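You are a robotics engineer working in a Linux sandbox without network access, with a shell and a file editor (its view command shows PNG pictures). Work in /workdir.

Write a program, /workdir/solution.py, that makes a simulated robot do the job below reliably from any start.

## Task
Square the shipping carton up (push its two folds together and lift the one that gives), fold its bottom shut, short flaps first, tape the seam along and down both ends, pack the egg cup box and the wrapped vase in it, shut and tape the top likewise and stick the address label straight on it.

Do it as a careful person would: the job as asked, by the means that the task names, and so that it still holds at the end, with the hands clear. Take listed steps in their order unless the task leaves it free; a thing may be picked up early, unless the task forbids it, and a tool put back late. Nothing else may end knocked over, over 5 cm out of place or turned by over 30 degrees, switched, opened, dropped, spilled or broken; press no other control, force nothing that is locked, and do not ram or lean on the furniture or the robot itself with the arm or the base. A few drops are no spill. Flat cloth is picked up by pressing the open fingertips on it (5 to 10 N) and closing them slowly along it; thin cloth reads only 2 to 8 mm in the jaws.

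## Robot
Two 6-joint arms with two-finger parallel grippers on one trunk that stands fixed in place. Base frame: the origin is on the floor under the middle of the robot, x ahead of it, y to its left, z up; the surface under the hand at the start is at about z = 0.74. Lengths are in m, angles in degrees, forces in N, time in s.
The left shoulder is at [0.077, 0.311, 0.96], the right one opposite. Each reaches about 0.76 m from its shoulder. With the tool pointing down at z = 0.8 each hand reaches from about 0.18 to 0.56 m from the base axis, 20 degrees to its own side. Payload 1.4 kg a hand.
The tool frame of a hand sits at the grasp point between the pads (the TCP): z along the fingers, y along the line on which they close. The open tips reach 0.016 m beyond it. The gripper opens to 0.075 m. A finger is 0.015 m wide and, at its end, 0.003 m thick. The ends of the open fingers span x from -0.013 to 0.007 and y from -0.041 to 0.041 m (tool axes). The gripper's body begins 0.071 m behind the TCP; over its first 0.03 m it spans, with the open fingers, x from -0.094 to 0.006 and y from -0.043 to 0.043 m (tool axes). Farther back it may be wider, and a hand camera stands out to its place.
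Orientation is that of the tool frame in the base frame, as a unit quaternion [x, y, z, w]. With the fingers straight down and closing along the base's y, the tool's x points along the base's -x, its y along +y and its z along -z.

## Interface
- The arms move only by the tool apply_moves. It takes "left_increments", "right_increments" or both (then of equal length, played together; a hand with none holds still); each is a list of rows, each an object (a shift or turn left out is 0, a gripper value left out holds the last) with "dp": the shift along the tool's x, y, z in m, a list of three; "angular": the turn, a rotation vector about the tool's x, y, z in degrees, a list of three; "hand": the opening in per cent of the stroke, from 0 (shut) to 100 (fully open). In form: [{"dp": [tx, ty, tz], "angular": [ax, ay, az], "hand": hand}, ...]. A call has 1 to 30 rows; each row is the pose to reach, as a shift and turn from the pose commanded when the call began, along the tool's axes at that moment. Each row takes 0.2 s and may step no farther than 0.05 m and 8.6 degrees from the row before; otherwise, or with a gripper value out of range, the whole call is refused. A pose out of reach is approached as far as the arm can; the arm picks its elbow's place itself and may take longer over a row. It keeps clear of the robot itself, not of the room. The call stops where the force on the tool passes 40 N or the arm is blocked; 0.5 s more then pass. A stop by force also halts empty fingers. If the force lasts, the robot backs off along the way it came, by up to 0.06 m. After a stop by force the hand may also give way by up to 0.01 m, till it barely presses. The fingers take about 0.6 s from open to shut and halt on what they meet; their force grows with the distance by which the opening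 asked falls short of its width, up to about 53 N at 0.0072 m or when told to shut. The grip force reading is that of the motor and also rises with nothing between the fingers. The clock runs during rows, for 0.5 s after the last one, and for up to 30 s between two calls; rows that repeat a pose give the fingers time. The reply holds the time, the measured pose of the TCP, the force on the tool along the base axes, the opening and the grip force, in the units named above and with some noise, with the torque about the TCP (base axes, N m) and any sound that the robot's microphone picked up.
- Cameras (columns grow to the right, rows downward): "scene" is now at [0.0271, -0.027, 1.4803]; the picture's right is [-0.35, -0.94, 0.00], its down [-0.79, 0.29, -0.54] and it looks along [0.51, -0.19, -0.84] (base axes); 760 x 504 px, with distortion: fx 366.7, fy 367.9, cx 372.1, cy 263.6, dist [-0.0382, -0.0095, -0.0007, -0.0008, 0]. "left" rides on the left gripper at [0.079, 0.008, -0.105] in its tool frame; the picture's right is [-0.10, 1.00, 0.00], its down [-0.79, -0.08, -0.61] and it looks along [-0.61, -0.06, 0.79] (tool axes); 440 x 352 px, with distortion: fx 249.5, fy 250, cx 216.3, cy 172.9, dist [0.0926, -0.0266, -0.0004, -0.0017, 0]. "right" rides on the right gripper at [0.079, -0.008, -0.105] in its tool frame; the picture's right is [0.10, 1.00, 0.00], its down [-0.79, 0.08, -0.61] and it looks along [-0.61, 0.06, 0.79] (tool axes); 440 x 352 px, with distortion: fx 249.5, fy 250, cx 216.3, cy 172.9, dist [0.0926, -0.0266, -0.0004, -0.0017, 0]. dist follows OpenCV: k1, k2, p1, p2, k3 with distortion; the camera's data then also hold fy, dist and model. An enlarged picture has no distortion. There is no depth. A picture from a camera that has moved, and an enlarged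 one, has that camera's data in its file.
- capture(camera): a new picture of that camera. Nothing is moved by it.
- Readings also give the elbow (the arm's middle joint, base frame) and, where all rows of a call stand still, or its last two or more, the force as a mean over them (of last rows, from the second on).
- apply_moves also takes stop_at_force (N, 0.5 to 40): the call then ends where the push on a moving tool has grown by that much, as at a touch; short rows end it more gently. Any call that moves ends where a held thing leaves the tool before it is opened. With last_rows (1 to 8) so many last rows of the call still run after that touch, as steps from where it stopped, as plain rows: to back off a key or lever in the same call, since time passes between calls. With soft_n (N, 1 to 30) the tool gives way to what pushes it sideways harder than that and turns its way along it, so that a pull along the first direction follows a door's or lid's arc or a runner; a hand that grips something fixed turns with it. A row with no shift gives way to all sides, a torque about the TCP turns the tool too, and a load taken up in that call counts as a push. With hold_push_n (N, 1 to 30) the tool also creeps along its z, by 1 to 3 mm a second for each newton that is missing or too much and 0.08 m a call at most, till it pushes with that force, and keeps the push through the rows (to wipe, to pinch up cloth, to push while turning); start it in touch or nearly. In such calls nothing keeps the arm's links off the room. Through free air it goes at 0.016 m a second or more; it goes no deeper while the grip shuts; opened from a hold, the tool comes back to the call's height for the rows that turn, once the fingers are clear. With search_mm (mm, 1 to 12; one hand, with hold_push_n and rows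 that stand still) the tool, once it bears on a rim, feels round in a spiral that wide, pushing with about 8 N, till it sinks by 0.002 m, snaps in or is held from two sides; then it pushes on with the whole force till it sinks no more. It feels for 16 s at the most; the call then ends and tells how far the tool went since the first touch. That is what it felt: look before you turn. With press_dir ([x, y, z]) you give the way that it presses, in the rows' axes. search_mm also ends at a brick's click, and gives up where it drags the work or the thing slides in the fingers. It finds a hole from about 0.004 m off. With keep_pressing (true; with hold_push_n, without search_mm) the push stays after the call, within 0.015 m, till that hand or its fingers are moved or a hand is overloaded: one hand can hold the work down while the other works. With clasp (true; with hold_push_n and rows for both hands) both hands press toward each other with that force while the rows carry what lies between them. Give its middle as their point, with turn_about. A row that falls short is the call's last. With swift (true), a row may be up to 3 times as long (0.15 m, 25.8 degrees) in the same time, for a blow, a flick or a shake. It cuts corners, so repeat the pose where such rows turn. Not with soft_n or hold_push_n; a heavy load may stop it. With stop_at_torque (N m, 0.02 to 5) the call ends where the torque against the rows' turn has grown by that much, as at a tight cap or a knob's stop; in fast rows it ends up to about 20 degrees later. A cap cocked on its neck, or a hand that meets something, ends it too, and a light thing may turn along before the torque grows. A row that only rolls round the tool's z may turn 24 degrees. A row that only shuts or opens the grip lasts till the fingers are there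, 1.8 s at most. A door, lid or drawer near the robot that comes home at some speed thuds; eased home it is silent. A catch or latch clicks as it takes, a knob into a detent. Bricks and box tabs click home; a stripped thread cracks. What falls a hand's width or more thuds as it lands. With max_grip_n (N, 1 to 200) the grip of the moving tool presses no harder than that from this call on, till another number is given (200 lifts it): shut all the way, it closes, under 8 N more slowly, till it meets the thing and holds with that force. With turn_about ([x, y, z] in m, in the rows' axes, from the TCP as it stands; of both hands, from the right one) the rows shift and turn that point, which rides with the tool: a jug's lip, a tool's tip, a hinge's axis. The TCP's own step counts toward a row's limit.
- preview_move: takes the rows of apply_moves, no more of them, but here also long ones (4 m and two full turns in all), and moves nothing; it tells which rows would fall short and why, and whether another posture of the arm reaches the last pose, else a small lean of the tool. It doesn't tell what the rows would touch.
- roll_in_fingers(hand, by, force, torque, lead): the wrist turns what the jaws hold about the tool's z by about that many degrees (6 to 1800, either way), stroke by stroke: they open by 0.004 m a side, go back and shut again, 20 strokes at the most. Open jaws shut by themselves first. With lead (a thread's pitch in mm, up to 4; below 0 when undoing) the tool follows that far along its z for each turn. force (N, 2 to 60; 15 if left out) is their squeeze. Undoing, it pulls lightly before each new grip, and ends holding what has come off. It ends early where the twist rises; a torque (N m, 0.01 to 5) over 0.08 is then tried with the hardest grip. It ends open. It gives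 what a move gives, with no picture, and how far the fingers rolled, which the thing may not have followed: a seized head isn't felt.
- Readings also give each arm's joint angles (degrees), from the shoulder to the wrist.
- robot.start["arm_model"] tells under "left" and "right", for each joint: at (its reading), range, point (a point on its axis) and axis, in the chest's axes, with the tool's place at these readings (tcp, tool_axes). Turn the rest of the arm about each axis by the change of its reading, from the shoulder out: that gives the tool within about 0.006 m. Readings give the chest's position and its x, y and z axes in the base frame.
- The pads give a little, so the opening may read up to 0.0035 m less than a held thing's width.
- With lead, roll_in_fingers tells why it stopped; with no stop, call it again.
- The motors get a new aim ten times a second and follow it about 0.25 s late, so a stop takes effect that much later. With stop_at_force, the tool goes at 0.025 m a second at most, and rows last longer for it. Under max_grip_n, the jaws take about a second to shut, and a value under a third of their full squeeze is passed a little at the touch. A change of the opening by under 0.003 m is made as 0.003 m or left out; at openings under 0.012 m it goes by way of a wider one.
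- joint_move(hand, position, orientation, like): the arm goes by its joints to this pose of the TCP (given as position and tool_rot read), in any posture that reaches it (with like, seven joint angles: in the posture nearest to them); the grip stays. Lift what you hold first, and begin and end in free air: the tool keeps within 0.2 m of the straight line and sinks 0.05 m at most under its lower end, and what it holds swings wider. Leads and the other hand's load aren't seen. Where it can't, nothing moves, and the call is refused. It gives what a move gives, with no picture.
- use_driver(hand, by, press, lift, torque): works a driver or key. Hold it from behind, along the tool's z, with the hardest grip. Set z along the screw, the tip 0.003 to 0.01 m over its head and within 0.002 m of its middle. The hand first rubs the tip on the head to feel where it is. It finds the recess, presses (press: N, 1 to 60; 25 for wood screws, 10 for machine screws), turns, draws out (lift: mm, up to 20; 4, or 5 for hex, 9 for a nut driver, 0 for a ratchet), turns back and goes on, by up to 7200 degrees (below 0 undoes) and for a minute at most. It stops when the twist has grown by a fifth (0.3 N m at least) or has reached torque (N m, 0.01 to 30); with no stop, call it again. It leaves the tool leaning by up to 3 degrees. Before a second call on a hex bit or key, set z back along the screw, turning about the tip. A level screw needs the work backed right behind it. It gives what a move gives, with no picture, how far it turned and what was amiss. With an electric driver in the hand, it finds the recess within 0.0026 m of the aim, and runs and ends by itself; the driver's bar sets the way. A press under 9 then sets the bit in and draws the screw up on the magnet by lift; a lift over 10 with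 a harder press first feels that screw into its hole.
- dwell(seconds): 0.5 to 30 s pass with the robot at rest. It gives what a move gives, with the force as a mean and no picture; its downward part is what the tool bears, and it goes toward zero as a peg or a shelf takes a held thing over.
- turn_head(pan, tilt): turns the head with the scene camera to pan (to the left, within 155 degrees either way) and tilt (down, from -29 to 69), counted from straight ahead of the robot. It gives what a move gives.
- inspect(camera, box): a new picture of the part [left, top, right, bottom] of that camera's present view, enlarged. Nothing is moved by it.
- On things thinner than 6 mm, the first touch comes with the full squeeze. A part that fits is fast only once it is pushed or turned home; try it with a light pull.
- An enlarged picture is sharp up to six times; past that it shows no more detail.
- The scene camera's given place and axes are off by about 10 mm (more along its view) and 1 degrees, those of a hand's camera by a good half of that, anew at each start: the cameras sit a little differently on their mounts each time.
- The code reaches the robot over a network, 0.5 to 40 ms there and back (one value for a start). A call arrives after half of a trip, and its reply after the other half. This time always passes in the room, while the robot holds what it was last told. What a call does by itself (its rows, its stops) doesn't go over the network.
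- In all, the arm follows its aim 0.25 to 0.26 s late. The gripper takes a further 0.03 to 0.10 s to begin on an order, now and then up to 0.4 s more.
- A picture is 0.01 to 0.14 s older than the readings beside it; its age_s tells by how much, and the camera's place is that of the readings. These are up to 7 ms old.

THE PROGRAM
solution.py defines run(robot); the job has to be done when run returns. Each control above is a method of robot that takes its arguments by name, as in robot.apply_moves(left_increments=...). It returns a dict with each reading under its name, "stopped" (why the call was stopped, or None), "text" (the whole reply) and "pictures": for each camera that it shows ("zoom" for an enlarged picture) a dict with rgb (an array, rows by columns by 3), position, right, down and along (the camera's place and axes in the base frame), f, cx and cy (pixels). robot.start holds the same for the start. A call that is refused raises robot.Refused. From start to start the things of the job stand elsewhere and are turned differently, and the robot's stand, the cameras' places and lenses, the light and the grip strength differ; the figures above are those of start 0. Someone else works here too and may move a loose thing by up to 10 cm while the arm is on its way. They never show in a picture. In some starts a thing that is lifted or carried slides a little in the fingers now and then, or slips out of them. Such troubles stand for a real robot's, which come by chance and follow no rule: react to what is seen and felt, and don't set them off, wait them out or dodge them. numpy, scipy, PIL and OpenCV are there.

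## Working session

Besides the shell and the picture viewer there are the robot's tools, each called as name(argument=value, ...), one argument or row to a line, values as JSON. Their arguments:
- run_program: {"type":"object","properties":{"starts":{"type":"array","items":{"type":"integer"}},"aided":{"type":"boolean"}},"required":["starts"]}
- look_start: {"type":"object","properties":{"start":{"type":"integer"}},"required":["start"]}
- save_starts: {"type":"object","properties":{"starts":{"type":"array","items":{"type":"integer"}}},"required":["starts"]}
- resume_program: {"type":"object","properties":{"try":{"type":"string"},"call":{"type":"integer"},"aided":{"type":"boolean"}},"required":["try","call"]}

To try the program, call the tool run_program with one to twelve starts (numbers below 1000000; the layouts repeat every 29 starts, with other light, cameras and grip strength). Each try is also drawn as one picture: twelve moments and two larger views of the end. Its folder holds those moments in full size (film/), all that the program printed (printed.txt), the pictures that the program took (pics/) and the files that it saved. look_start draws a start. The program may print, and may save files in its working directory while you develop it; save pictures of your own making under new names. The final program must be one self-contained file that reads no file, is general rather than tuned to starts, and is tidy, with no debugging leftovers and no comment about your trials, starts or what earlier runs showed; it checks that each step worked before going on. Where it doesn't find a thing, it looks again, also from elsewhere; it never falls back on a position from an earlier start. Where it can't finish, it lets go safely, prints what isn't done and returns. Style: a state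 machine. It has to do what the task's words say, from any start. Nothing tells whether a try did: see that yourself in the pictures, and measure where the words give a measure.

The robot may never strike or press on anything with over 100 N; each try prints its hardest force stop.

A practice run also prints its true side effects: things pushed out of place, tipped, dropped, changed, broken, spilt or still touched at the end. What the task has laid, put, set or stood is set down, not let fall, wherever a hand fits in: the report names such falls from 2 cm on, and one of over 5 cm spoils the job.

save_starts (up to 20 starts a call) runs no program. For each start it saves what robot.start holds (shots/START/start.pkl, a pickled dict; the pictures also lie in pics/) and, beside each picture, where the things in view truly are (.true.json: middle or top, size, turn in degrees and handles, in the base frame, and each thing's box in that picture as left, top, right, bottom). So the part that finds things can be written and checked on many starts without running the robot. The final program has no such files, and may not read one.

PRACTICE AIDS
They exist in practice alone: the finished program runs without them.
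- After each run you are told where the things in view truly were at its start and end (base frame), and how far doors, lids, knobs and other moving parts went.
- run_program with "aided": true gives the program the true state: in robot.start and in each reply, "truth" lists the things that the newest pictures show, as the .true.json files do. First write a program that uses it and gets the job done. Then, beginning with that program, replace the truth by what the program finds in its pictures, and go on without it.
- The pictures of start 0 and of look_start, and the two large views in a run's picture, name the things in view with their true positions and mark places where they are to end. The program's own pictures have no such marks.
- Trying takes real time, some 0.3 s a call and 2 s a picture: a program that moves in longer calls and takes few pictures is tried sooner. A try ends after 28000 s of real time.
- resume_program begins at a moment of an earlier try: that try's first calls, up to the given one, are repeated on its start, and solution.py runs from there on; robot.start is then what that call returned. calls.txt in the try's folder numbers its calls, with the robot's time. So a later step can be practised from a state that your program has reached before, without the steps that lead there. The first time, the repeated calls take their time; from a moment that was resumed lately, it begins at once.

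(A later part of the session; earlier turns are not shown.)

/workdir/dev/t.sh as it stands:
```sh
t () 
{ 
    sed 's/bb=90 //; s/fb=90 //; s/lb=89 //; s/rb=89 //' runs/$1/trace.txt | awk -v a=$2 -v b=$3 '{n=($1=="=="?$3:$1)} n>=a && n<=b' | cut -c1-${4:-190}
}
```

```bash
cd /workdir; . dev/t.sh; t 120_start20 185 236 140; grep "find_gun" runs/120_start20/trace.txt runs/120_start14/trace.txt runs/120_start22/trace.txt | cut -c1-120
```

```text
== TAKE_GUN 185
186 look_at_gun:2301 | r [0.207,-0.559,0.995] d[-3,1,-5] r1 F[-1,1,-1] w37.9
188 measure_gun ([0.805, -0.367], -87) err [-2.0, 7.0] 0.7
188 find_gun ([0.805, -0.367], -87) err [-2.0, 7.0] 0.7
189 look_at_gun:2306 | r [0.329,-0.359,1.002] d[-1,1,2] r1 F[2,1,2] w37.9
190 drag_gun:1762 | r [0.735,-0.39,0.866] d[-7,-2,-8] r2 F[-5,1,1] w0.0
191 measure_gun ([0.815, -0.368], -87) err [8.0, 5.0] 1.4
192 drag_gun:1764 | r [0.768,-0.392,0.811] d[-3,-2,-3] r1 F[-3,0,1] w0.0
193 drag_gun:1765 | r [0.76,-0.391,0.829] d[1,-2,6] r1 F[-4,1,1] w0.0
194 drag_gun:1765 | r [0.758,-0.389,0.823] d[-1,0,0] r0 F[-2,0,1] w0.0
195 drag_gun:1766 | r [0.781,-0.391,0.793] d[0,1,-1] r0 F[-6,1,7] w0.0
196 drag_gun:1767 | r [0.761,-0.386,0.798] d[3,3,4] r2 F[1,0,7] w0.0
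197 drag_gun:1767 | r [0.701,-0.382,0.741] d[-25,5,-53] r9 F[4,0,0] w0.0
198 drag_gun:1767 | r [0.67,-0.378,0.741] d[-32,7,-53] r10 F[3,-1,0] w0.0
199 drag_gun:1768 | r [0.671,-0.378,0.741] d[-32,6,-53] r9 F[2,0,0] w0.0
200 drag_gun:1770 | r [0.663,-0.379,0.873] d[1,2,-1] r0 F[2,-1,-1] w0.0
201 drag_gun:1771 | r [0.333,-0.358,1.005] d[3,2,5] r2 F[0,2,1] w0.0
== TAKE_GUN 202
203 look_at_gun:2301 | r [0.209,-0.559,0.996] d[-1,1,-4] r1 F[-1,1,0] w0.0
205 measure_gun ([0.805, -0.366], -88) err [-3.0, 6.0] -0.2
205 find_gun ([0.805, -0.366], -88) err [-3.0, 6.0] -0.2
206 look_at_gun:2306 | r [0.329,-0.36,1.001] d[-1,0,1] r1 F[1,-1,0] w0.0
207 drag_gun:1762 | r [0.734,-0.387,0.863] d[-8,-2,-11] r2 F[-5,1,-1] w0.0
208 measure_gun ([0.811, -0.367], -88) err [4.0, 6.0] 0.0
209 drag_gun:1764 | r [0.768,-0.39,0.812] d[-4,-2,-2] r1 F[-5,1,0] w0.0
210 drag_gun:1765 | r [0.762,-0.388,0.83] d[3,-1,7] r1 F[-4,1,0] w0.0
211 drag_gun:1765 | r [0.759,-0.387,0.825] d[0,0,2] r0 F[0,-1,0] w0.0
212 drag_gun:1766 | r [0.781,-0.389,0.794] d[-1,0,0] r0 F[-4,0,7] w0.0
213 drag_gun:1767 | r [0.764,-0.385,0.803] d[6,2,9] r2 F[2,0,7] w0.0
214 drag_gun:1767 | r [0.699,-0.378,0.741] d[-27,6,-53] r8 F[4,-1,1] w0.0
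215 drag_gun:1767 | r [0.671,-0.373,0.741] d[-32,9,-53] r10 F[4,-2,1] w0.0
216 drag_gun:1768 | r [0.67,-0.373,0.741] d[-32,9,-53] r10 F[3,0,0] w0.0
217 drag_gun:1770 | r [0.663,-0.378,0.872] d[0,1,-2] r0 F[2,0,0] w0.0
218 drag_gun:1771 | r [0.333,-0.359,1.005] d[3,1,5] r2 F[2,0,1] w0.0
== TAKE_GUN 219
220 look_at_gun:2301 | r [0.208,-0.559,0.996] d[-2,1,-4] r1 F[-1,1,-1] w0.0
222 measure_gun ([0.806, -0.365], -89) err [-3.0, 7.0] 0.3
222 find_gun ([0.806, -0.365], -89) err [-3.0, 7.0] 0.3
223 look_at_gun:2306 | r [0.329,-0.36,1.002] d[-1,0,2] r1 F[0,0,1] w0.0
224 drag_gun:1762 | r [0.735,-0.384,0.863] d[-8,0,-11] r2 F[-4,1,-1] w0.0
225 measure_gun ([0.811, -0.367], -88) err [3.0, 5.0] 0.6
226 drag_gun:1764 | r [0.768,-0.388,0.809] d[-4,-1,-5] r1 F[-4,1,0] w0.0
227 drag_gun:1765 | r [0.757,-0.385,0.822] d[-2,0,-1] r1 F[-4,1,0] w0.0
228 drag_gun:1766 | r [0.781,-0.388,0.793] d[-2,-1,-1] r1 F[-4,0,5] w0.0
229 drag_gun:1767 | r [0.763,-0.382,0.8] d[4,3,6] r2 F[3,-2,6] w0.0
230 drag_gun:1767 | r [0.701,-0.377,0.741] d[-26,6,-53] r8 F[5,-1,1] w0.0
231 drag_gun:1767 | r [0.67,-0.374,0.741] d[-33,7,-53] r10 F[3,0,1] w0.0
232 drag_gun:1768 | r [0.67,-0.374,0.742] d[-32,7,-52] r9 F[2,0,-1] w0.0
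233 drag_gun:1770 | r [0.664,-0.376,0.872] d[1,2,-2] r0 F[2,0,0] w0.0
234 drag_gun:1771 | r [0.333,-0.359,1.005] d[3,1,5] r2 F[1,-1,1] w0.0
== TAKE_GUN 235
236 look_at_gun:2301 | r [0.209,-0.559,0.995] d[-1,1,-5] r1 F[0,1,-1] w0.0
runs/120_start20/trace.txt:35 find_gun ([0.806, -0.366], -88) err [-2.0, 7.0] 0.5
runs/120_start20/trace.txt:188 find_gun ([0.805, -0.367], -87) err [-2.0, 7.0] 0.7
runs/120_start20/trace.txt:205 find_gun ([0.805, -0.366], -88) err [-3.0, 6.0] -0.2
runs/120_start20/trace.txt:222 find_gun ([0.806, -0.365], -89) err [-3.0, 7.0] 0.3
runs/120_start20/trace.txt:238 find_gun ([0.802, -0.365], -90) err [-2.0, 7.0] 0.2
runs/120_start20/trace.txt:254 find_gun ([0.796, -0.364], -89) err [-2.0, 7.0] -0.1
runs/120_start20/trace.txt:271 find_gun ([0.796, -0.365], -90) err [-1.0, 6.0] -0.5
runs/120_start20/trace.txt:288 find_gun ([0.787, -0.363], -90) err [-2.0, 6.0] 0.1
runs/120_start14/trace.txt:35 find_gun ([0.775, -0.264], -63) err [-5.0, -2.0] -0.4
runs/120_start14/trace.txt:186 find_gun ([0.775, -0.264], -63) err [-5.0, -2.0] -0.3
runs/120_start14/trace.txt:203 find_gun ([0.761, -0.263], -70) err [-4.0, -1.0] -0.2
runs/120_start14/trace.txt:220 find_gun ([0.731, -0.268], -88) err [-5.0, 0.0] -0.5
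runs/120_start14/trace.txt:237 find_gun ([0.659, -0.262], -86) err [-5.0, 0.0] -0.2
runs/120_start14/trace.txt:270 find_gun ([0.681, -0.269], -80) err [-5.0, 0.0] -0.1
runs/120_start14/trace.txt:288 find_gun ([0.756, -0.253], -39) err [-5.0, -2.0] -0.5
runs/120_start14/trace.txt:306 find_gun ([0.76, -0.254], -40) err [-4.0, -1.0] 0.1
runs/120_start14/trace.txt:324 find_gun ([0.763, -0.254], -40) err [-4.0, -2.0] -0.3
runs/120_start14/trace.txt:339 find_gun ([0.767, -0.255], -41) err [-4.0, -2.0] 0.1
runs/120_start14/trace.txt:357 find_gun ([0.77, -0.258], -41) err [-5.0, -3.0] -0.2
runs/120_start14/trace.txt:372 find_gun ([0.772, -0.259], -42) err [-4.0, -2.0] 0.1
runs/120_start22/trace.txt:35 find_gun ([0.772, -0.317], -85) err [-8.0, 3.0] 0.1
runs/120_start22/trace.txt:209 find_gun ([0.772, -0.317], -85) err [-8.0, 4.0] 0.2
runs/120_start22/trace.txt:225 find_gun ([0.732, -0.311], -87) err [-7.0, 3.0] -0.2
runs/120_start22/trace.txt:241 find_gun ([0.658, -0.302], -89) err [-7.0, 3.0] -0.9
runs/120_start22/trace.txt:279 find_gun ([0.678, -0.3], -88) err [-7.0, 3.0] -0.2
runs/120_start22/trace.txt:297 find_gun ([0.767, -0.312], -94) err [-8.0, 3.0] 0.2
```

```bash
cd /workdir; . dev/t.sh; t 120_start11 38 130 140 | grep -v "recover\|take_hold\|set_down\|lift:"; ls runs/120_start11/pics | tr '\n' ' '
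```

```text
== CLEAR 38
39 seek:1284 | l [0.209,0.56,0.996] d[-1,0,-4] r1 F[0,-1,-1] w0.0
41 find_item ([0.358, 0.266], 94) egg cup box err [-1.0, -3.0] -0.7
42 seek:1284 | l [0.209,0.56,0.996] d[-1,0,-4] r1 F[0,-1,0] w0.0
44 find_item ([0.596, 0.214], 133) wrapped vase err [-3.0, -5.0] 0.5
46 item_under ([0.358, 0.272], 93) egg cup box err [-1.0, 3.0] -1.9
58 item_under False None
== CLEAR 65
66 seek:1284 | l [0.208,0.559,0.996] d[-2,-1,-4] r1 F[0,-1,-1] w74.9
68 find_item ([0.313, 0.578], 41) egg cup box err [0.0, -5.0] -0.2
69 seek:1284 | l [0.207,0.559,0.996] d[-3,-1,-4] r1 F[0,0,-2] w74.9
71 find_item ([0.596, 0.214], 132) wrapped vase err [-3.0, -5.0] 0.5
74 item_under ([0.309, 0.579], 40) egg cup box err [-4.0, -4.0] -1.2
86 item_under ([0.31, 0.58], 39) egg cup box err [-6.0, -3.0] -0.3
== CLEAR 87
88 seek:1284 | l [0.21,0.556,1.006] d[0,-4,6] r1 F[0,1,2] w74.9
90 find_item ([0.596, 0.214], 132) wrapped vase err [-3.0, -5.0] 0.2
92 item_under ([0.597, 0.219], 132) wrapped vase err [-2.0, 0.0] 0.1
106 item_under False None
== CLEAR 114
115 seek:1284 | l [0.209,0.559,0.994] d[-1,-1,-6] r1 F[0,-2,0] w74.9
117 find_item ([0.422, 0.485], 40) wrapped vase err [-1.0, -6.0] 0.1
119 item_under False None
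== CLEAR 125
126 seek:1284 | l [0.211,0.559,0.996] d[1,-1,-4] r1 F[-1,-1,-1] w74.9
128 find_item ([0.422, 0.485], 40) wrapped vase err [-1.0, -6.0] 0.1
000_left.json 000_left.png 000_right.json 000_right.png 000_scene.json 000_scene.png 004_zoom.json 004_zoom.png 005_zoom.json 005_zoom.png 006_zoom.json 006_zoom.png 008_zoom.json 008_zoom.png 011_zoom.json 011_zoom.png 015_zoom.json 015_zoom.png 017_zoom.json 017_zoom.png 021_zoom.json 021_zoom.png 022_zoom.json 022_zoom.png 025_zoom.json 025_zoom.png 026_zoom.json 026_zoom.png 028_zoom.json 028_zoom.png 029_zoom.json 029_zoom.png 032_zoom.json 032_zoom.png 033_zoom.json 033_zoom.png 039_zoom.json 039_zoom.png 040_zoom.json 040_zoom.png 041_zoom.json 041_zoom.png 042_zoom.json 042_zoom.png 043_zoom.json 043_zoom.png 044_zoom.json 044_zoom.png 045_zoom.json 045_zoom.png 046_zoom.json 046_zoom.png 048_zoom.json 048_zoom.png 049_zoom.json 049_zoom.png 051_zoom.json 051_zoom.png 052_zoom.json 052_zoom.png 055_zoom.json 055_zoom.png 070_zoom.json 070_zoom.png 078_zoom.json 078_zoom.png 081_zoom.json 081_zoom.png 082_zoom.json 082_zoom.png 084_zoom.json 084_zoom.png 085_zoom.json 085_zoom.png 088_zoom.json 088_zoom.png 103_zoom.json 103_zoom.png 104_zoom.json 104_zoom.png 106_zoom.json 106_zoom.png 107_zoom.json 107_zoom.png 110_zoom.json 110_zoom.png 126_zoom.json 126_zoom.png 136_zoom.json 136_zoom.png 138_zoom.json 138_zoom.png 139_zoom.json 139_zoom.png 141_zoom.json 141_zoom.png 148_zoom.json 148_zoom.png 150_zoom.json 150_zoom.png 151_zoom.json 151_zoom.png 155_zoom.json 155_zoom.png 161_zoom.json 161_zoom.png 164_zoom.json 164_zoom.png 165_zoom.json 165_zoom.png 168_zoom.json 168_zoom.png 175_zoom.json 175_zoom.png 177_zoom.json 177_zoom.png 178_zoom.json 178_zoom.png 181_zoom.json 181_zoom.png 188_zoom.json 188_zoom.png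 190_scene.json 190_scene.png 
```

```bash
cd /workdir; wc -l dev/src/*.py; cat dev/cfg.json; ls runs | tail -12
```

```text
   103 dev/src/10_geometry.py
   202 dev/src/20_arm.py
   229 dev/src/30_rig.py
   164 dev/src/40_vision.py
   171 dev/src/45_things.py
   346 dev/src/48_eyes.py
   182 dev/src/50_wares.py
   178 dev/src/55_square.py
   130 dev/src/60_flaps.py
   300 dev/src/70_tape.py
    83 dev/src/80_label.py
   380 dev/src/90_job.py
  2468 total
{"snap":{},"script":"comp.py"}
116_start0
117_start19
117_start4
118_start4
119_start19
119_start22
119_start23
119_start8
120_start11
120_start14
120_start20
120_start22
```

```bash
cd /workdir; cat dev/src/90_job.py
```

```text
# ----------------------------------------------------------------------------- the state machine

class State(enum.Enum):
    SURVEY = "find the things"
    CLEAR = "move the wares out of the way"
    DRAW_IN = "draw the flat carton into place"
    OPEN_UP = "push the carton open"
    SQUARE = "square the carton"
    STAND_UP = "stand the carton up"
    FOLD_SHORT = "fold the short flaps"
    FOLD_LONG = "fold the long flaps"
    TAKE_GUN = "take the tape gun"
    SET_GUN = "set the tape gun on the carton"
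    TAPE_UP = "tape up the far end"
    TAPE_ALONG = "tape along the seam"
    TAPE_OVER = "tape over the near edge"
    TAPE_DOWN = "tape down the near end"
    CUT_TAPE = "cut the tape"
    CHECK_TAPE = "check the taped seam"
    LAY_GUN = "lay the tape gun down"
    TURN_OVER = "turn the carton over"
    FETCH = "pick up a ware"
    PACK = "pack a ware"
    TAKE_LABEL = "take the label"
    STICK_LABEL = "lay the label on the carton"
    RUB_LABEL = "press the label down"
    TIDY = "put the tape gun back"
    DONE = "finish"


class Step(enum.Enum):
    SQUARE = "squaring the carton up"
    BOTTOM = "shutting and taping its bottom"
    PACK = "packing the wares"
    TOP = "shutting and taping its top"
    LABEL = "sticking the label on straight"
    TIDY = "putting the tape gun back"


class Job:
    """One method for each state: it looks, acts, checks the outcome and names the next state.

    The states from FOLD_SHORT to LAY_GUN are run twice, for the bottom and for the top.
    """

    VISITS = 8
    TIED_BY_TAPE = (State.TAPE_UP, State.TAPE_ALONG, State.TAPE_OVER, State.TAPE_DOWN, State.CUT_TAPE)
    AFTER_TROUBLE = {State.OPEN_UP: State.SQUARE, **dict.fromkeys(TIED_BY_TAPE, State.TAKE_GUN)}
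    PARKING = ((0.31, 0.58, 40), (0.42, 0.49, 40))
    TAPING_PLACE = Placed(0.445, -0.005, -24)

    def __init__(self, robot):
        self.rig = Rig(robot)
        self.eyes = Eyes(self.rig)
        self.state, self.visits, self.bottom_up = State.SURVEY, collections.Counter(), True
        self.to_do, self.parked, self.unpacked = list(Step), {}, []
        self.tube = self.box = self.grasp = self.taping = self.label_roll = None
        self.gun = self.gun_home = self.held = self.feeder_edge = self.trouble = None

    def tries(self):
        return self.visits[self.state, self.bottom_up]

    def step(self):
        self.visits[self.state, self.bottom_up] += 1
        try:
            self.state, self.trouble = getattr(self, self.state.name.lower())(), None
        except Trouble as trouble:
            self.trouble = trouble
            print(f"Trouble while trying to {self.state.value}: {trouble}.")
            for _ in range(3):
                with contextlib.suppress(Trouble):
                    self.recover()
                    break

    def recover(self):
        """Get ready to try the state again; while tape ties the gun to the carton, stay on it."""
        self.rig.ease()
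        if self.state in self.TIED_BY_TAPE and self.rig.right.weight:
            self.taping.hold_again()
            return
        self.state = self.AFTER_TROUBLE.get(self.state, self.state)
        self.rig.withdraw()

    def give_up(self):
        """Lay down what the hands carry and bring them clear."""
        rig = self.rig
        print(f"Could not {self.state.value}.")
        with contextlib.suppress(Trouble):
            if self.state in self.TIED_BY_TAPE:
                self.taping.lift_off()
            self.put_gun_down(homeward=True)
        with contextlib.suppress(Trouble):
            if rig.left.weight:
                set_down(rig, self.grasp, self.parking_for(self.grasp.ware))
        with contextlib.suppress(Trouble):
            rig.ease()
            rig.withdraw()

    # Making room and squaring up

    def survey(self):
        rig, eyes = self.rig, self.eyes
        rig.aside()
        if not calibrate(rig, eyes, eyes.find_flat()) and self.tries() < 2:
            return State.SURVEY
        rig.aside()
        self.tube = eyes.find_flat()
        eyes.note_backdrop(self.tube)
        self.gun_home = eyes.find_gun()
        self.feeder_edge = eyes.find_label().feeder_corners()[:, 1].max()
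        return State.CLEAR

    def parking_for(self, ware):
        return Item(ware, *self.PARKING[[*self.parked, ware].index(ware)])

    def pick_up(self, item):
        """Lift the item; if it lies too awkwardly for that, only slide it nearer and say no."""
        self.grasp = take_hold(self.rig, self.eyes, item)
        if self.grasp.firm:
            lift(self.rig, self.grasp)
        else:
            draw_nearer(self.rig)
        return self.grasp.firm

    def clear(self):
        rig, eyes = self.rig, self.eyes
        if not rig.left.weight:
            items = [seek(rig, eyes, ware) for ware in (EGG_BOX, VASE) if ware not in self.parked]
            if not self.pick_up(min(items, key=lambda item: norm(item.point - rig.left.base))):
                return State.CLEAR
        place = self.parking_for(self.grasp.ware)
        set_down(rig, self.grasp, place)
        seen = eyes.item_under(rig.left, place)
        if not seen or norm(seen.point - place.point) > 0.03:
            raise Trouble(f"the {place.ware.name} is not where it was laid")
        self.parked[place.ware] = seen
        if len(self.parked) < 2:
            return State.CLEAR
        rig.rest()
        return State.DRAW_IN

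    def draw_in(self):
        to = np.array([0.42, max(0.08, self.feeder_edge + 0.26), TABLE])
        for _ in range(8):
            self.tube = flat = self.eyes.find_flat()
            turn, far = wrap(-90 - flat.yaw), norm(to - flat.centre)
            if abs(turn) < 4 and far < 0.015:
                return State.OPEN_UP
            drag_flat(self.rig, flat, to, 0 if far > 0.04 and abs(turn) > 25 else np.clip(turn, -45, 45))
        return State.DRAW_IN

    def open_up(self):
        flat = self.tube
        self.tube = Tube(*flat.at(-0.014)[:2], flat.yaw, 55)
        pop_open(self.rig, flat, (0.008, 0.007, 0.009)[(self.tries() - 1) % 3])
        return State.SQUARE

    def square(self):
        rig, eyes = self.rig, self.eyes
        self.tube = eyes.find_tube(self.tube)
        if self.tube.angle > 80:
            return State.STAND_UP
        if self.tube.angle < 25:
            return State.DRAW_IN
        to = Tube(self.tube.point[0], max(0.125, self.feeder_edge + 0.29), -90, self.tube.angle)
        if self.tube.point[1] > to.point[1] + 0.03:
            shove(rig, self.tube, to)
            self.tube = eyes.find_tube(to)
        set_square(rig, self.tube, 25)
        self.tube = Tube(*self.tube.at(-0.012)[:2], self.tube.yaw, 88)
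        return State.SQUARE

    def stand_up(self):
        rig, eyes = self.rig, self.eyes
        self.box = Box(0.4, 0, -90, Box.ON_FLAPS, self.tube.angle - 90)
        if self.tries() == 1 or not eyes.measure_box(self.box):
            self.tube = eyes.find_tube(self.tube)
            stand_up(rig, self.tube, self.box)
        self.box = eyes.find_box(self.box)
        self.to_do.remove(Step.SQUARE)
        return State.FOLD_SHORT

    # Shutting and taping

    def bring(self, place, slide, *more):
        """Slide the standing carton to this place, unless it is there."""
        for _ in range(3):
            self.box = self.eyes.find_box(self.box)
            if self.box.near(place, 0.018, 5):
                return
            before, self.box = self.box, self.box.changed(place)
            slide(self.rig, before, place, *more)
        self.box = self.eyes.find_box(self.box)

    def fold_short(self):
        self.bring(Placed(0.412, 0.005, -90), swivel)
        reached = fold_short_flaps(self.rig, self.box, 15)
        self.box = self.box.changed(flaps=(90, 90, 0, 0))
        return State.FOLD_LONG if reached > 125 else State.FOLD_SHORT

    def fold_long(self):
        if self.box.flaps[3] < 25:
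            self.bring(self.TAPING_PLACE, swivel)
        else:
            self.bring(self.TAPING_PLACE, swing, 3)
        self.box = self.box.changed(flaps=(90, 90, 30, 30))
        short = fold_long_flaps(self.rig, self.box, 10)
        self.box = self.eyes.find_box(self.box.changed(flaps=(90, 90, 53, 53)))
        return State.TAKE_GUN if short < 0.02 and min(self.box.flaps[2:]) > 35 else State.FOLD_LONG

    def look_at_gun(self):
        """Find the lying gun; where someone else has moved it, its home moves along."""
        self.rig.aside(self.rig.right)
        before, self.gun, home = self.gun, self.eyes.find_gun(), self.gun_home
        if isinstance(self.trouble, GunMoved):
            self.gun_home = Gun(*(home.point + self.gun.point - before.point)[:2],
                                home.yaw + self.gun.yaw - before.yaw)
        self.rig.rest(self.rig.right)

    def take_gun(self):
        rig = self.rig
        if not rig.right.weight:
            self.look_at_gun()
            tilt = handle_tilt(rig.right, self.gun)
            if not tilt:
                drag_gun(rig, self.eyes, self.gun, *pull_within_reach(rig.right, self.gun))
                return State.TAKE_GUN
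            self.held = HeldGun()
            lift_gun(rig, self.eyes, self.gun, tilt)
        self.held = self.eyes.gun_in_hand(rig.right, self.held) or self.held
        if not -11 < self.held.values[2] < 9 and self.tries() < self.VISITS - 1:
            self.put_gun_down()
            return State.TAKE_GUN
        return State.SET_GUN

    def put_gun_down(self, homeward=False):
        """Lay the gun where it was taken, or as near to its home as the hand can lay it."""
        arm = self.rig.right
        if arm.weight:
            self.held = self.eyes.gun_in_hand(arm, self.held) or self.held
            way = unit((arm.base - self.gun.point) * (1, 1, 0))
            places = [self.gun.toward(self.gun_home, part / 5) for part in range(5, 0, -1) if homeward]
            places += [Gun(*(self.gun.point + far * way)[:2], self.gun.yaw) for far in np.arange(0, 0.1, 0.01)]
            place = next((place for place in places if laying_tilt(arm, self.held, place)), places[-1])
            lay_gun(self.rig, self.held, place, laying_tilt(arm, self.held, place) or 46)

    def set_gun(self):
        rig, eyes = self.rig, self.eyes
        if not rig.right.weight:
            return State.TAKE_GUN
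        self.box = eyes.find_box(self.box)
        if not self.box.near(self.TAPING_PLACE, 0.028, 8) and self.tries() < 4:
            self.put_gun_down()
            self.bring(self.TAPING_PLACE, swing, 3)
            return State.TAKE_GUN
        self.taping = Taping(rig, self.box, self.held)
        self.taping.approach()
        self.held = self.taping.held = eyes.gun_in_hand(rig.right, self.held) or self.held
        self.taping.find_the_end()
        return State.TAPE_UP

    def tape_up(self):
        self.taping.up_the_end()
        return State.TAPE_ALONG

    def tape_along(self):
        self.taping.along_the_seam()
        return State.TAPE_OVER

    def tape_over(self):
        self.taping.over_the_edge()
        return State.TAPE_DOWN

    def tape_down(self):
        self.taping.down_the_end()
        return State.CUT_TAPE

    def cut_tape(self):
        if not self.trouble:
            self.taping.cut()
        return State.CHECK_TAPE

    def check_tape(self):
        if not self.trouble:
            self.taping.lift_off()
        self.box = self.eyes.find_box(self.box.changed(flaps=(90, 90, 75, 75)))
        depth, enough = self.eyes.tape_depth(self.box), 0.05 if self.tries() == 1 else 0.032
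        if min(self.box.flaps[2:]) < 72 or not self.taping.whole or depth < enough:
            return State.SET_GUN
        self.box = self.box.changed(flaps=(90, 90, 90, 90))
        self.to_do.remove(Step.BOTTOM if self.bottom_up else Step.TOP)
        return State.LAY_GUN

    def lay_gun(self):
        self.put_gun_down(homeward=not self.bottom_up)
        return State.TURN_OVER if self.bottom_up else State.TAKE_LABEL

    # Packing and finishing

    def turn_over(self):
        self.box = self.eyes.find_box(self.box)
        if self.eyes.stands_open(self.box):
            self.box, self.bottom_up = Box(*self.box.point[:2], self.box.yaw, Box.ON_BOTTOM), False
            return State.FETCH
        self.bring(Placed(0.43, 0.14, 20), swing, 3)
        turn_over(self.rig, self.box)
        return State.TURN_OVER

    def fetch(self):
        rig, eyes = self.rig, self.eyes
        rig.rest(rig.left)
        self.box = eyes.find_box(self.box)
        self.unpacked = [ware for ware in self.parked if not eyes.shows_inside(ware, self.box)]
        if not self.unpacked:
            self.to_do.remove(Step.PACK)
            return State.FOLD_SHORT
        ware = self.unpacked[-1]
        item, self.parked[ware] = self.parked[ware] or seek(rig, eyes, ware), None
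        return State.PACK if self.pick_up(item) else State.FETCH

    def pack(self):
        if self.rig.left.weight:
            self.box = self.eyes.find_box(self.box)
            lay_in(self.rig, self.grasp, self.box, -1 if len(self.unpacked) > 1 else 1)
        return State.FETCH

    def take_label(self):
        rig, eyes = self.rig, self.eyes
        self.bring(Placed(0.45, 0.02, 22), swing, 4.5)
        rig.aside(rig.right)
        label = eyes.find_label()
        rig.rest(rig.right)
        if norm(label.point - self.box.point) < 0.15:
            return State.RUB_LABEL
        self.label_roll = peel_label(rig, eyes, label)
        return State.STICK_LABEL

    def label_place(self):
        return Label(*self.box.at(0, -0.017)[:2], self.box.yaw, self.box.high + 0.001)

    def stick_label(self):
        rig = self.rig
        rig.fly({rig.right: Goal([0.3, 0.02, 1.04], aim(70, 0, self.label_roll), at=TIP)})
        held = self.eyes.label_in_hand(rig.right, self.label_roll)
        if held:
            lay_label(rig, self.label_place(), held)
        rig.rest()
        return State.RUB_LABEL

    def rub_label(self):
        rig, eyes = self.rig, self.eyes
        self.box = eyes.find_box(self.box)
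        label = eyes.measure_label(self.label_place())
        if not label:
            return State.TAKE_LABEL
        for along in (0.04, 0, -0.04):
            press_on(rig, label, along)
            let_up(rig)
        rig.rest(rig.left)
        if abs(wrap(label.yaw - self.box.yaw, 180)) < 8:
            self.to_do.remove(Step.LABEL)
        return State.TIDY

    def tidy(self):
        self.look_at_gun()
        gun, home = self.gun, self.gun_home
        if norm(gun.centre - home.centre) < 0.03 and abs(wrap(gun.yaw - home.yaw)) < 20:
            self.to_do.remove(Step.TIDY)
            return State.DONE
        drag_gun(self.rig, self.eyes, gun, home.point - gun.point, wrap(home.yaw - gun.yaw))
        return State.TIDY


def run(robot):
    job = Job(robot)
    while job.state is not State.DONE and job.tries() < Job.VISITS:
        job.step()
    if job.state is not State.DONE:
        job.give_up()
    print(f"Not done: {', '.join(step.value for step in job.to_do)}." if job.to_do else "The job is done.")
```

```bash
cd /workdir; cat dev/src/70_tape.py
```

```text
# ------------------------------------------------------------------------------- skills: taping

def lower_tip(width):
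    return np.array([0, -width / 2, 0.016])


def at_handle(gun, tilt):
    """The open hand across the gun's handle, its lower fingertip down by the table."""
    point = gun.at(HeldGun.OUT, 0.016 + 0.014 * sin(tilt), 0.013 - 0.014 * cos(tilt))
    return Goal(point, frame(sin(tilt) * gun.ey - cos(tilt) * Z, x=-gun.ex), OPEN, at=lower_tip(OPEN))


def handle_tilt(arm, gun, room=5):
    """The least tilt at which the hand reaches the handle, or None.

    Up to 35 degrees, the handle turns flat in the jaws when it is lifted.
    """
    for tilt in range(31, 36):
        goal = at_handle(gun, tilt)
        if arm.room(goal.point, goal.axes, goal.at) >= room:
            return tilt
    return None


def pull_within_reach(arm, gun):
    """The shift and turn of the gun that bring its handle within reach."""
    way = unit((arm.base - gun.point) * (1, 1, 0))
    for far in np.arange(0.02, 0.075, 0.01):
        turn = np.clip(wrap(yaw_of(way) + 85 - gun.yaw), -280 * far, 0)
        if handle_tilt(arm, Gun(*(gun.point + far * way)[:2], gun.yaw + turn), room=20):
            break
    return far * way, turn


def check_gun(eyes, gun):
    """Make sure, with the camera of the hand above it, that the gun still lies there."""
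    seen = eyes.measure_gun(gun, eyes.picture(eyes.rig.right))
    if not seen or not seen.near(gun, 0.025, 10):
        raise GunMoved("the tape gun is no longer there")


def drag_gun(rig, eyes, gun, shift, turn):
    """Press a fingertip on the roll and slide the gun; pressed off its middle, it turns as it goes."""
    arm, way = rig.right, unit(shift)
    shift = shift + 0.01 * way
    aside = np.clip(turn / (7000 * norm(shift)), -0.04, 0.04) * np.cross(way, Z)
    outward = unit((gun.point - arm.base) * (1, 1, 0))
    lead = shift if way @ outward > 0 else 0
    goal = arm.first_in_reach([Goal(gun.at(0.004, 0, Gun.TOP) + aside + along * way + lead,
                                    aim(yaw_of(outward), pitch, 90), at=TIP)
                               for along in (-0.022, 0.022, 0.032) for pitch in range(55, 19, -5)], room=4)

    def tip(part, up=0.0, press=0.0, pull=0.0):
        point = goal.point - lead + part * shift + up * (Z - outward / 2)
        return {arm: Goal(point, goal.axes, 0, pull * way - press * Z, TIP)}

    rig.fly(tip(0, 0.08))
    check_gun(eyes, gun)
    rig.move(tip(0, 0.02))
    rig.settle(arm)
    rig.move(tip(0), tip(0, 0, 5), speed=0.04)
    rig.track(*[tip(part, 0, 5, 2.5) for part in (0.3, 0.7, 1)], speed=0.04, bearing=True)
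    rig.move(tip(1, 0, 5))
    rig.relax()
    rig.move(tip(1), tip(1, 0.08), speed=0.08)
    rig.rest(arm)


def leave_handle(rig, gun):
    arm = rig.right
    point = np.maximum(arm.at(lower_tip(0.04)), (-1, -1, TABLE + 0.004))
    rig.move(*[{arm: Goal(point, width=width, at=lower_tip(width))} for width in (0.045, 0.055, 0.065, OPEN)],
             speed=0.03, max_grip_n=200)
    rig.move(*[{arm: Goal(arm.aimed() - back * gun.ey + up * Z)}
               for back, up in ((0.02, 0.012), (0.05, 0.085), (0.13, 0.18))], speed=0.1)
    rig.rest(arm)


def lift_gun(rig, eyes, gun, tilt):
    arm, goal = rig.right, at_handle(gun, tilt)

    def short_of(back, up):
        return {arm: Goal(goal.point - back * gun.ey + up * Z, goal.axes, OPEN, at=goal.at)}

    rig.fly({arm: Goal([0.5, -0.38, 0.98], aim(0, 45), OPEN)}, short_of(0.055, 0.09))
    check_gun(eyes, gun)
    rig.move(short_of(0.025, 0.022), speed=0.1)
    rig.settle(arm)
    rig.track(short_of(0.02, 0.004), short_of(0.01, 0.001), short_of(0, 0), tries=2, within=0.003, speed=0.04)
    rig.move(*[{arm: Goal(goal.point, width=width, push=-3 * Z, at=lower_tip(width))}
               for width in (0.066, 0.057, 0.048, 0.042)], speed=0.02)
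    rig.jaws(arm, 0)
    if not 0.016 < arm.width < 0.048:
        leave_handle(rig, gun)
        raise Trouble("the fingers missed the tape gun's handle")
    start = arm.aimed()
    arm.relax()
    arm.carry(3.7, np.array([0.085, -0.018, 0.005]), Goal([0.46, -0.27, 1.15], aim(42, 0)))
    rig.go(arm, start + 0.07 * Z - 0.025 * gun.ey, speed=0.06)
    if arm.width > 0.03:
        rig.go(arm, start + 0.004 * Z, speed=0.04)
        arm.carry()
        leave_handle(rig, gun)
        raise Trouble("the tape gun's handle does not turn flat in the jaws")
    rig.go(arm, start + 0.15 * Z - 0.07 * gun.ey, speed=0.08)
    rig.rest(arm)


def on_edge(held, place, tilt, angle):
    """The pose of the hand, tilted by `tilt`, when the gun stands by `angle` on the edge of its roll."""
    handle = held.axes.T @ -held.origin + (0, Gun.RADIUS, Gun.MIDDLE)
    return (place.at(0, -Gun.RADIUS) + rot(place.ex, angle) @ rot(Z, place.yaw) @ handle,
            rot(place.ex, tilt) @ rot(Z, place.yaw) @ held.axes.T)


def laying_tilt(arm, held, place):
    """The least tilt at which the hand can lay the gun here and open, or None."""
    for tilt in range(31, 47, 3):
        point, axes = on_edge(held, place, tilt, 0)
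        if arm.room(point + 0.02 * place.ey, axes) >= 6:
            return tilt
    return None


def lay_gun(rig, held, place, tilt):
    """Stand the gun on the edge of its roll, let it sink onto its side and let go."""
    arm = rig.right

    def tilted(angle, up=0.0, back=0.0, **more):
        point, axes = on_edge(held, place, tilt, angle)
        point[2] = max(point[2], TABLE + Gun.MIDDLE - 0.004)
        return {arm: Goal(point - back * place.ey + up * Z, axes, **more)}

    rig.relax()
    rig.fly({arm: Goal([0.45, -0.3, 1.08], aim(30, 0))}, tilted(tilt, 0.1, 0.03))
    rig.settle(arm)
    rig.move(tilted(tilt, 0.035), speed=0.06)
    rig.settle(arm)
    rig.move(tilted(tilt, 0.012), speed=0.03)
    arm.carry()
    arm.relax()
    rig.move(tilted(tilt, 0.005, push=Z), speed=0.03)
    rig.jaws(arm, 0, force=6)
    rig.move(tilted(tilt / 2, push=0.5 * Z), tilted(0), speed=0.03)
    leave_handle(rig, place)


class Taping:
    """Rolls tape up the carton's far end, along the seam and down the near end, feeling for the edges.

    The left hand holds the long flaps down, first ahead of the roller and then behind it.
    Each stage goes on from where the roller is, so that it can be taken up again after a stop.
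    """

    RADIUS, START = 0.0125, -0.048

    def __init__(self, rig, box, held):
        self.rig, self.box, self.held = rig, box, held
        self.holding, self.top, self.whole = 0, None, True

    def roller(self, along, up, lean=0, ahead=0.0, down=0.0):
        """The roller's axle along the seam and above it, the gun leaning ahead and pushing.

        Down the near end the hand also pitches, which keeps the wrist off its stop.
        """
        box, more = self.box, np.clip(self.held.values[2] - 2, 0, 7)
        pitch = np.interp(up, (-0.075, -0.02, 0.005), (6 + more, more, 0)) * (along < 0)
        return {self.rig.right: Goal(box.at(along, 0, box.high + 0.001 + up),
                                     aim(box.yaw + 90, pitch, -lean) @ self.held.swing.T,
                                     push=-ahead * box.ex - down * Z, at=self.held.roller)}

    def where(self):
        offset = self.rig.right.at(self.held.roller) - self.box.at(up=self.box.high + 0.001)
        return offset @ self.box.ex, offset[2]

    def roll(self, *legs, speed=0.03):
        self.rig.track(*legs, speed=speed, turn=20, bearing=True)

    def lay(self, pose, steps, rips):
        """Roll through the steps after the first, and over all again if too little tape is heard to unroll."""
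        self.rig.heard("rip")
        for way in (steps[1:], [*steps[::-1], *steps[1:]]):
            self.roll(*[pose(step) for step in way], speed=0.04)
            rips -= self.rig.heard("rip")
            if rips <= 0:
                return True
        return False

    def hold(self, along, across, axes, width, force):
        rig, arm, point = self.rig, self.rig.left, self.box.at(along, across, self.box.high + 0.003)
        rig.go(arm, point + 0.075 * Z, axes, width, at=TIP)
        rig.track({arm: Goal(point + 0.04 * Z, at=TIP)})
        rig.settle(arm)
        self.holding = force
        rig.move({arm: Goal(point + 0.015 * Z, at=TIP)}, {arm: Goal(point, push=-force * Z, at=TIP)}, speed=0.04)

    def braced(self, force):
        """The left hand holding the carton down and pushing it along the seam, against the roller."""
        return {self.rig.left: Goal(push=force * self.box.ex - self.holding * Z, at=TIP)}

    def hold_again(self):
        self.holding = min(self.holding, 9)
        self.rig.move(self.braced(0))

    def unhold(self):
        arm, self.holding = self.rig.left, 0
        self.rig.move({arm: Goal(at=TIP)}, {arm: Goal(arm.aimed() + 0.04 * Z)})
        arm.relax()

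    def approach(self):
        self.hold(-0.05, 0, aim(self.box.yaw, 56), 0.045, 14)
        self.rig.move(self.roller(0.152, 0.01), by_joints=True)
        self.rig.settle(self.rig.right)

    def find_the_end(self):
        rig, wall = self.rig, LONG / 2 + 0.003 + self.RADIUS
        rig.track(self.roller(wall + 0.03, self.START), speed=0.08)
        rig.settle(rig.right)
        rig.move(self.roller(wall, self.START), self.roller(wall, self.START, 0, 4) | self.braced(2), speed=0.03)
        self.roll(self.roller(self.where()[0], self.START, 0, 5.5))
        if abs(self.where()[0] - wall) > 0.025:
            raise Trouble("the roller does not find the carton's end")

    def up_the_end(self):
        wall, start = self.where()
        for up in (up for up in (-0.036, -0.024, *np.arange(-0.012, 0.05, 0.005)) if up > start):
            self.roll(self.roller(wall, up, 0, 5.5 if up < -0.01 else 4.5))
            if self.where()[0] < wall - 0.008:
                break
        along, up = wall - 0.033, max(self.where()[1], self.RADIUS)
        self.rig.right.relax()
        self.rig.move(self.roller(along, up) | self.braced(0), speed=0.05)
        self.rig.settle(self.rig.right, within=0.006)
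        self.rig.move(self.roller(along, up, 0, 0, 3), self.roller(along, up, 0, 0, 7), speed=0.03)

    def along_the_seam(self):
        def pose(along):
            return self.roller(along, up, np.interp(along, (-0.083, 0.015), (50, 0)), 0, 7)

        box, (start, up) = self.box, self.where()
        if start > 0.04:
            self.whole &= self.lay(pose, (start + 0.008, 0.06, 0.037, 0.015), 1)
        self.unhold()
        self.rig.go(self.rig.left, box.at(0, 0.18, box.high + 0.06), aim(box.yaw - 40, 48), 0, at=TIP)
        if start > -0.05:
            self.whole &= self.lay(pose, (0.03, -0.01, -0.035, -0.06, -0.083), 3)
        self.hold(0.035, 0.02, aim(box.yaw - 49, 49), 0, 9.5)

    def over_the_edge(self):
        rig = self.rig
        edge, top = self.where()
        rig.move(self.roller(edge, top, 55, 0, 4))
        for along in np.arange(edge - 0.006, -0.16, -0.006):
            self.roll(self.roller(along, top, 55, 0, 4))
            if self.where()[1] < top - 0.009:
                break
        along = self.where()[0] - 0.003
        rig.move(self.roller(along, top - 0.02, 55, 0, 2), self.roller(along, top - 0.028, 55, -1, 1),
                 self.roller(along, top - 0.028, 55, -4.5) | self.braced(-2.5), speed=0.03)
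        if self.where()[1] > top - 0.02:
            raise Trouble("the roller does not get over the carton's edge")
        self.top = top - self.RADIUS

    def down_the_end(self):
        def pose(depth):
            return self.roller(along, self.top - depth, 56, -7)

        along = self.where()[0]
        self.rig.heard("snap")
        self.rig.move(pose(0.012) | self.braced(-3), speed=0.03)
        self.lay(pose, (0.008, 0.018, 0.03, 0.044), 1)
        for depth in (0.052, 0.059, 0.066):
            self.roll(pose(depth))
            if self.rig.sounds["snap"]:
                break

    def cut(self):
        """Lean the gun back till its blade takes the tape."""
        rig, (along, up) = self.rig, self.where()
        rig.move(self.roller(along, up, 54, -5) | self.braced(-2.5))
        for lean in (50, 44, 38) if rig.heard("snap") else (50, 44, 38, 32, 26):
            self.roll(self.roller(along, up, lean, -5))
            if rig.heard("snap"):
                break

    def lift_off(self):
        """Take the gun off the carton, then the left hand, and carry the gun over it to its rest."""
        rig, (along, up) = self.rig, self.where()
        point = rig.right.at(self.held.roller)
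        off = 0.04 * np.sign(along) * self.box.ex + 0.01 * Z if up < 0 else 0.04 * Z
        rig.right.relax()
        rig.move({rig.right: Goal(point, at=self.held.roller)} | self.braced(0),
                 {rig.right: Goal(point + off, at=self.held.roller)}, speed=0.04)
        self.unhold()
        rig.go(rig.left, rig.left.aimed() + 0.15 * Y + 0.04 * Z)
        rig.rest(rig.left)
        if along < 0:
            rig.move(self.roller(self.where()[0], 0.07, 20), speed=0.1)
        rig.rest(rig.right)
```

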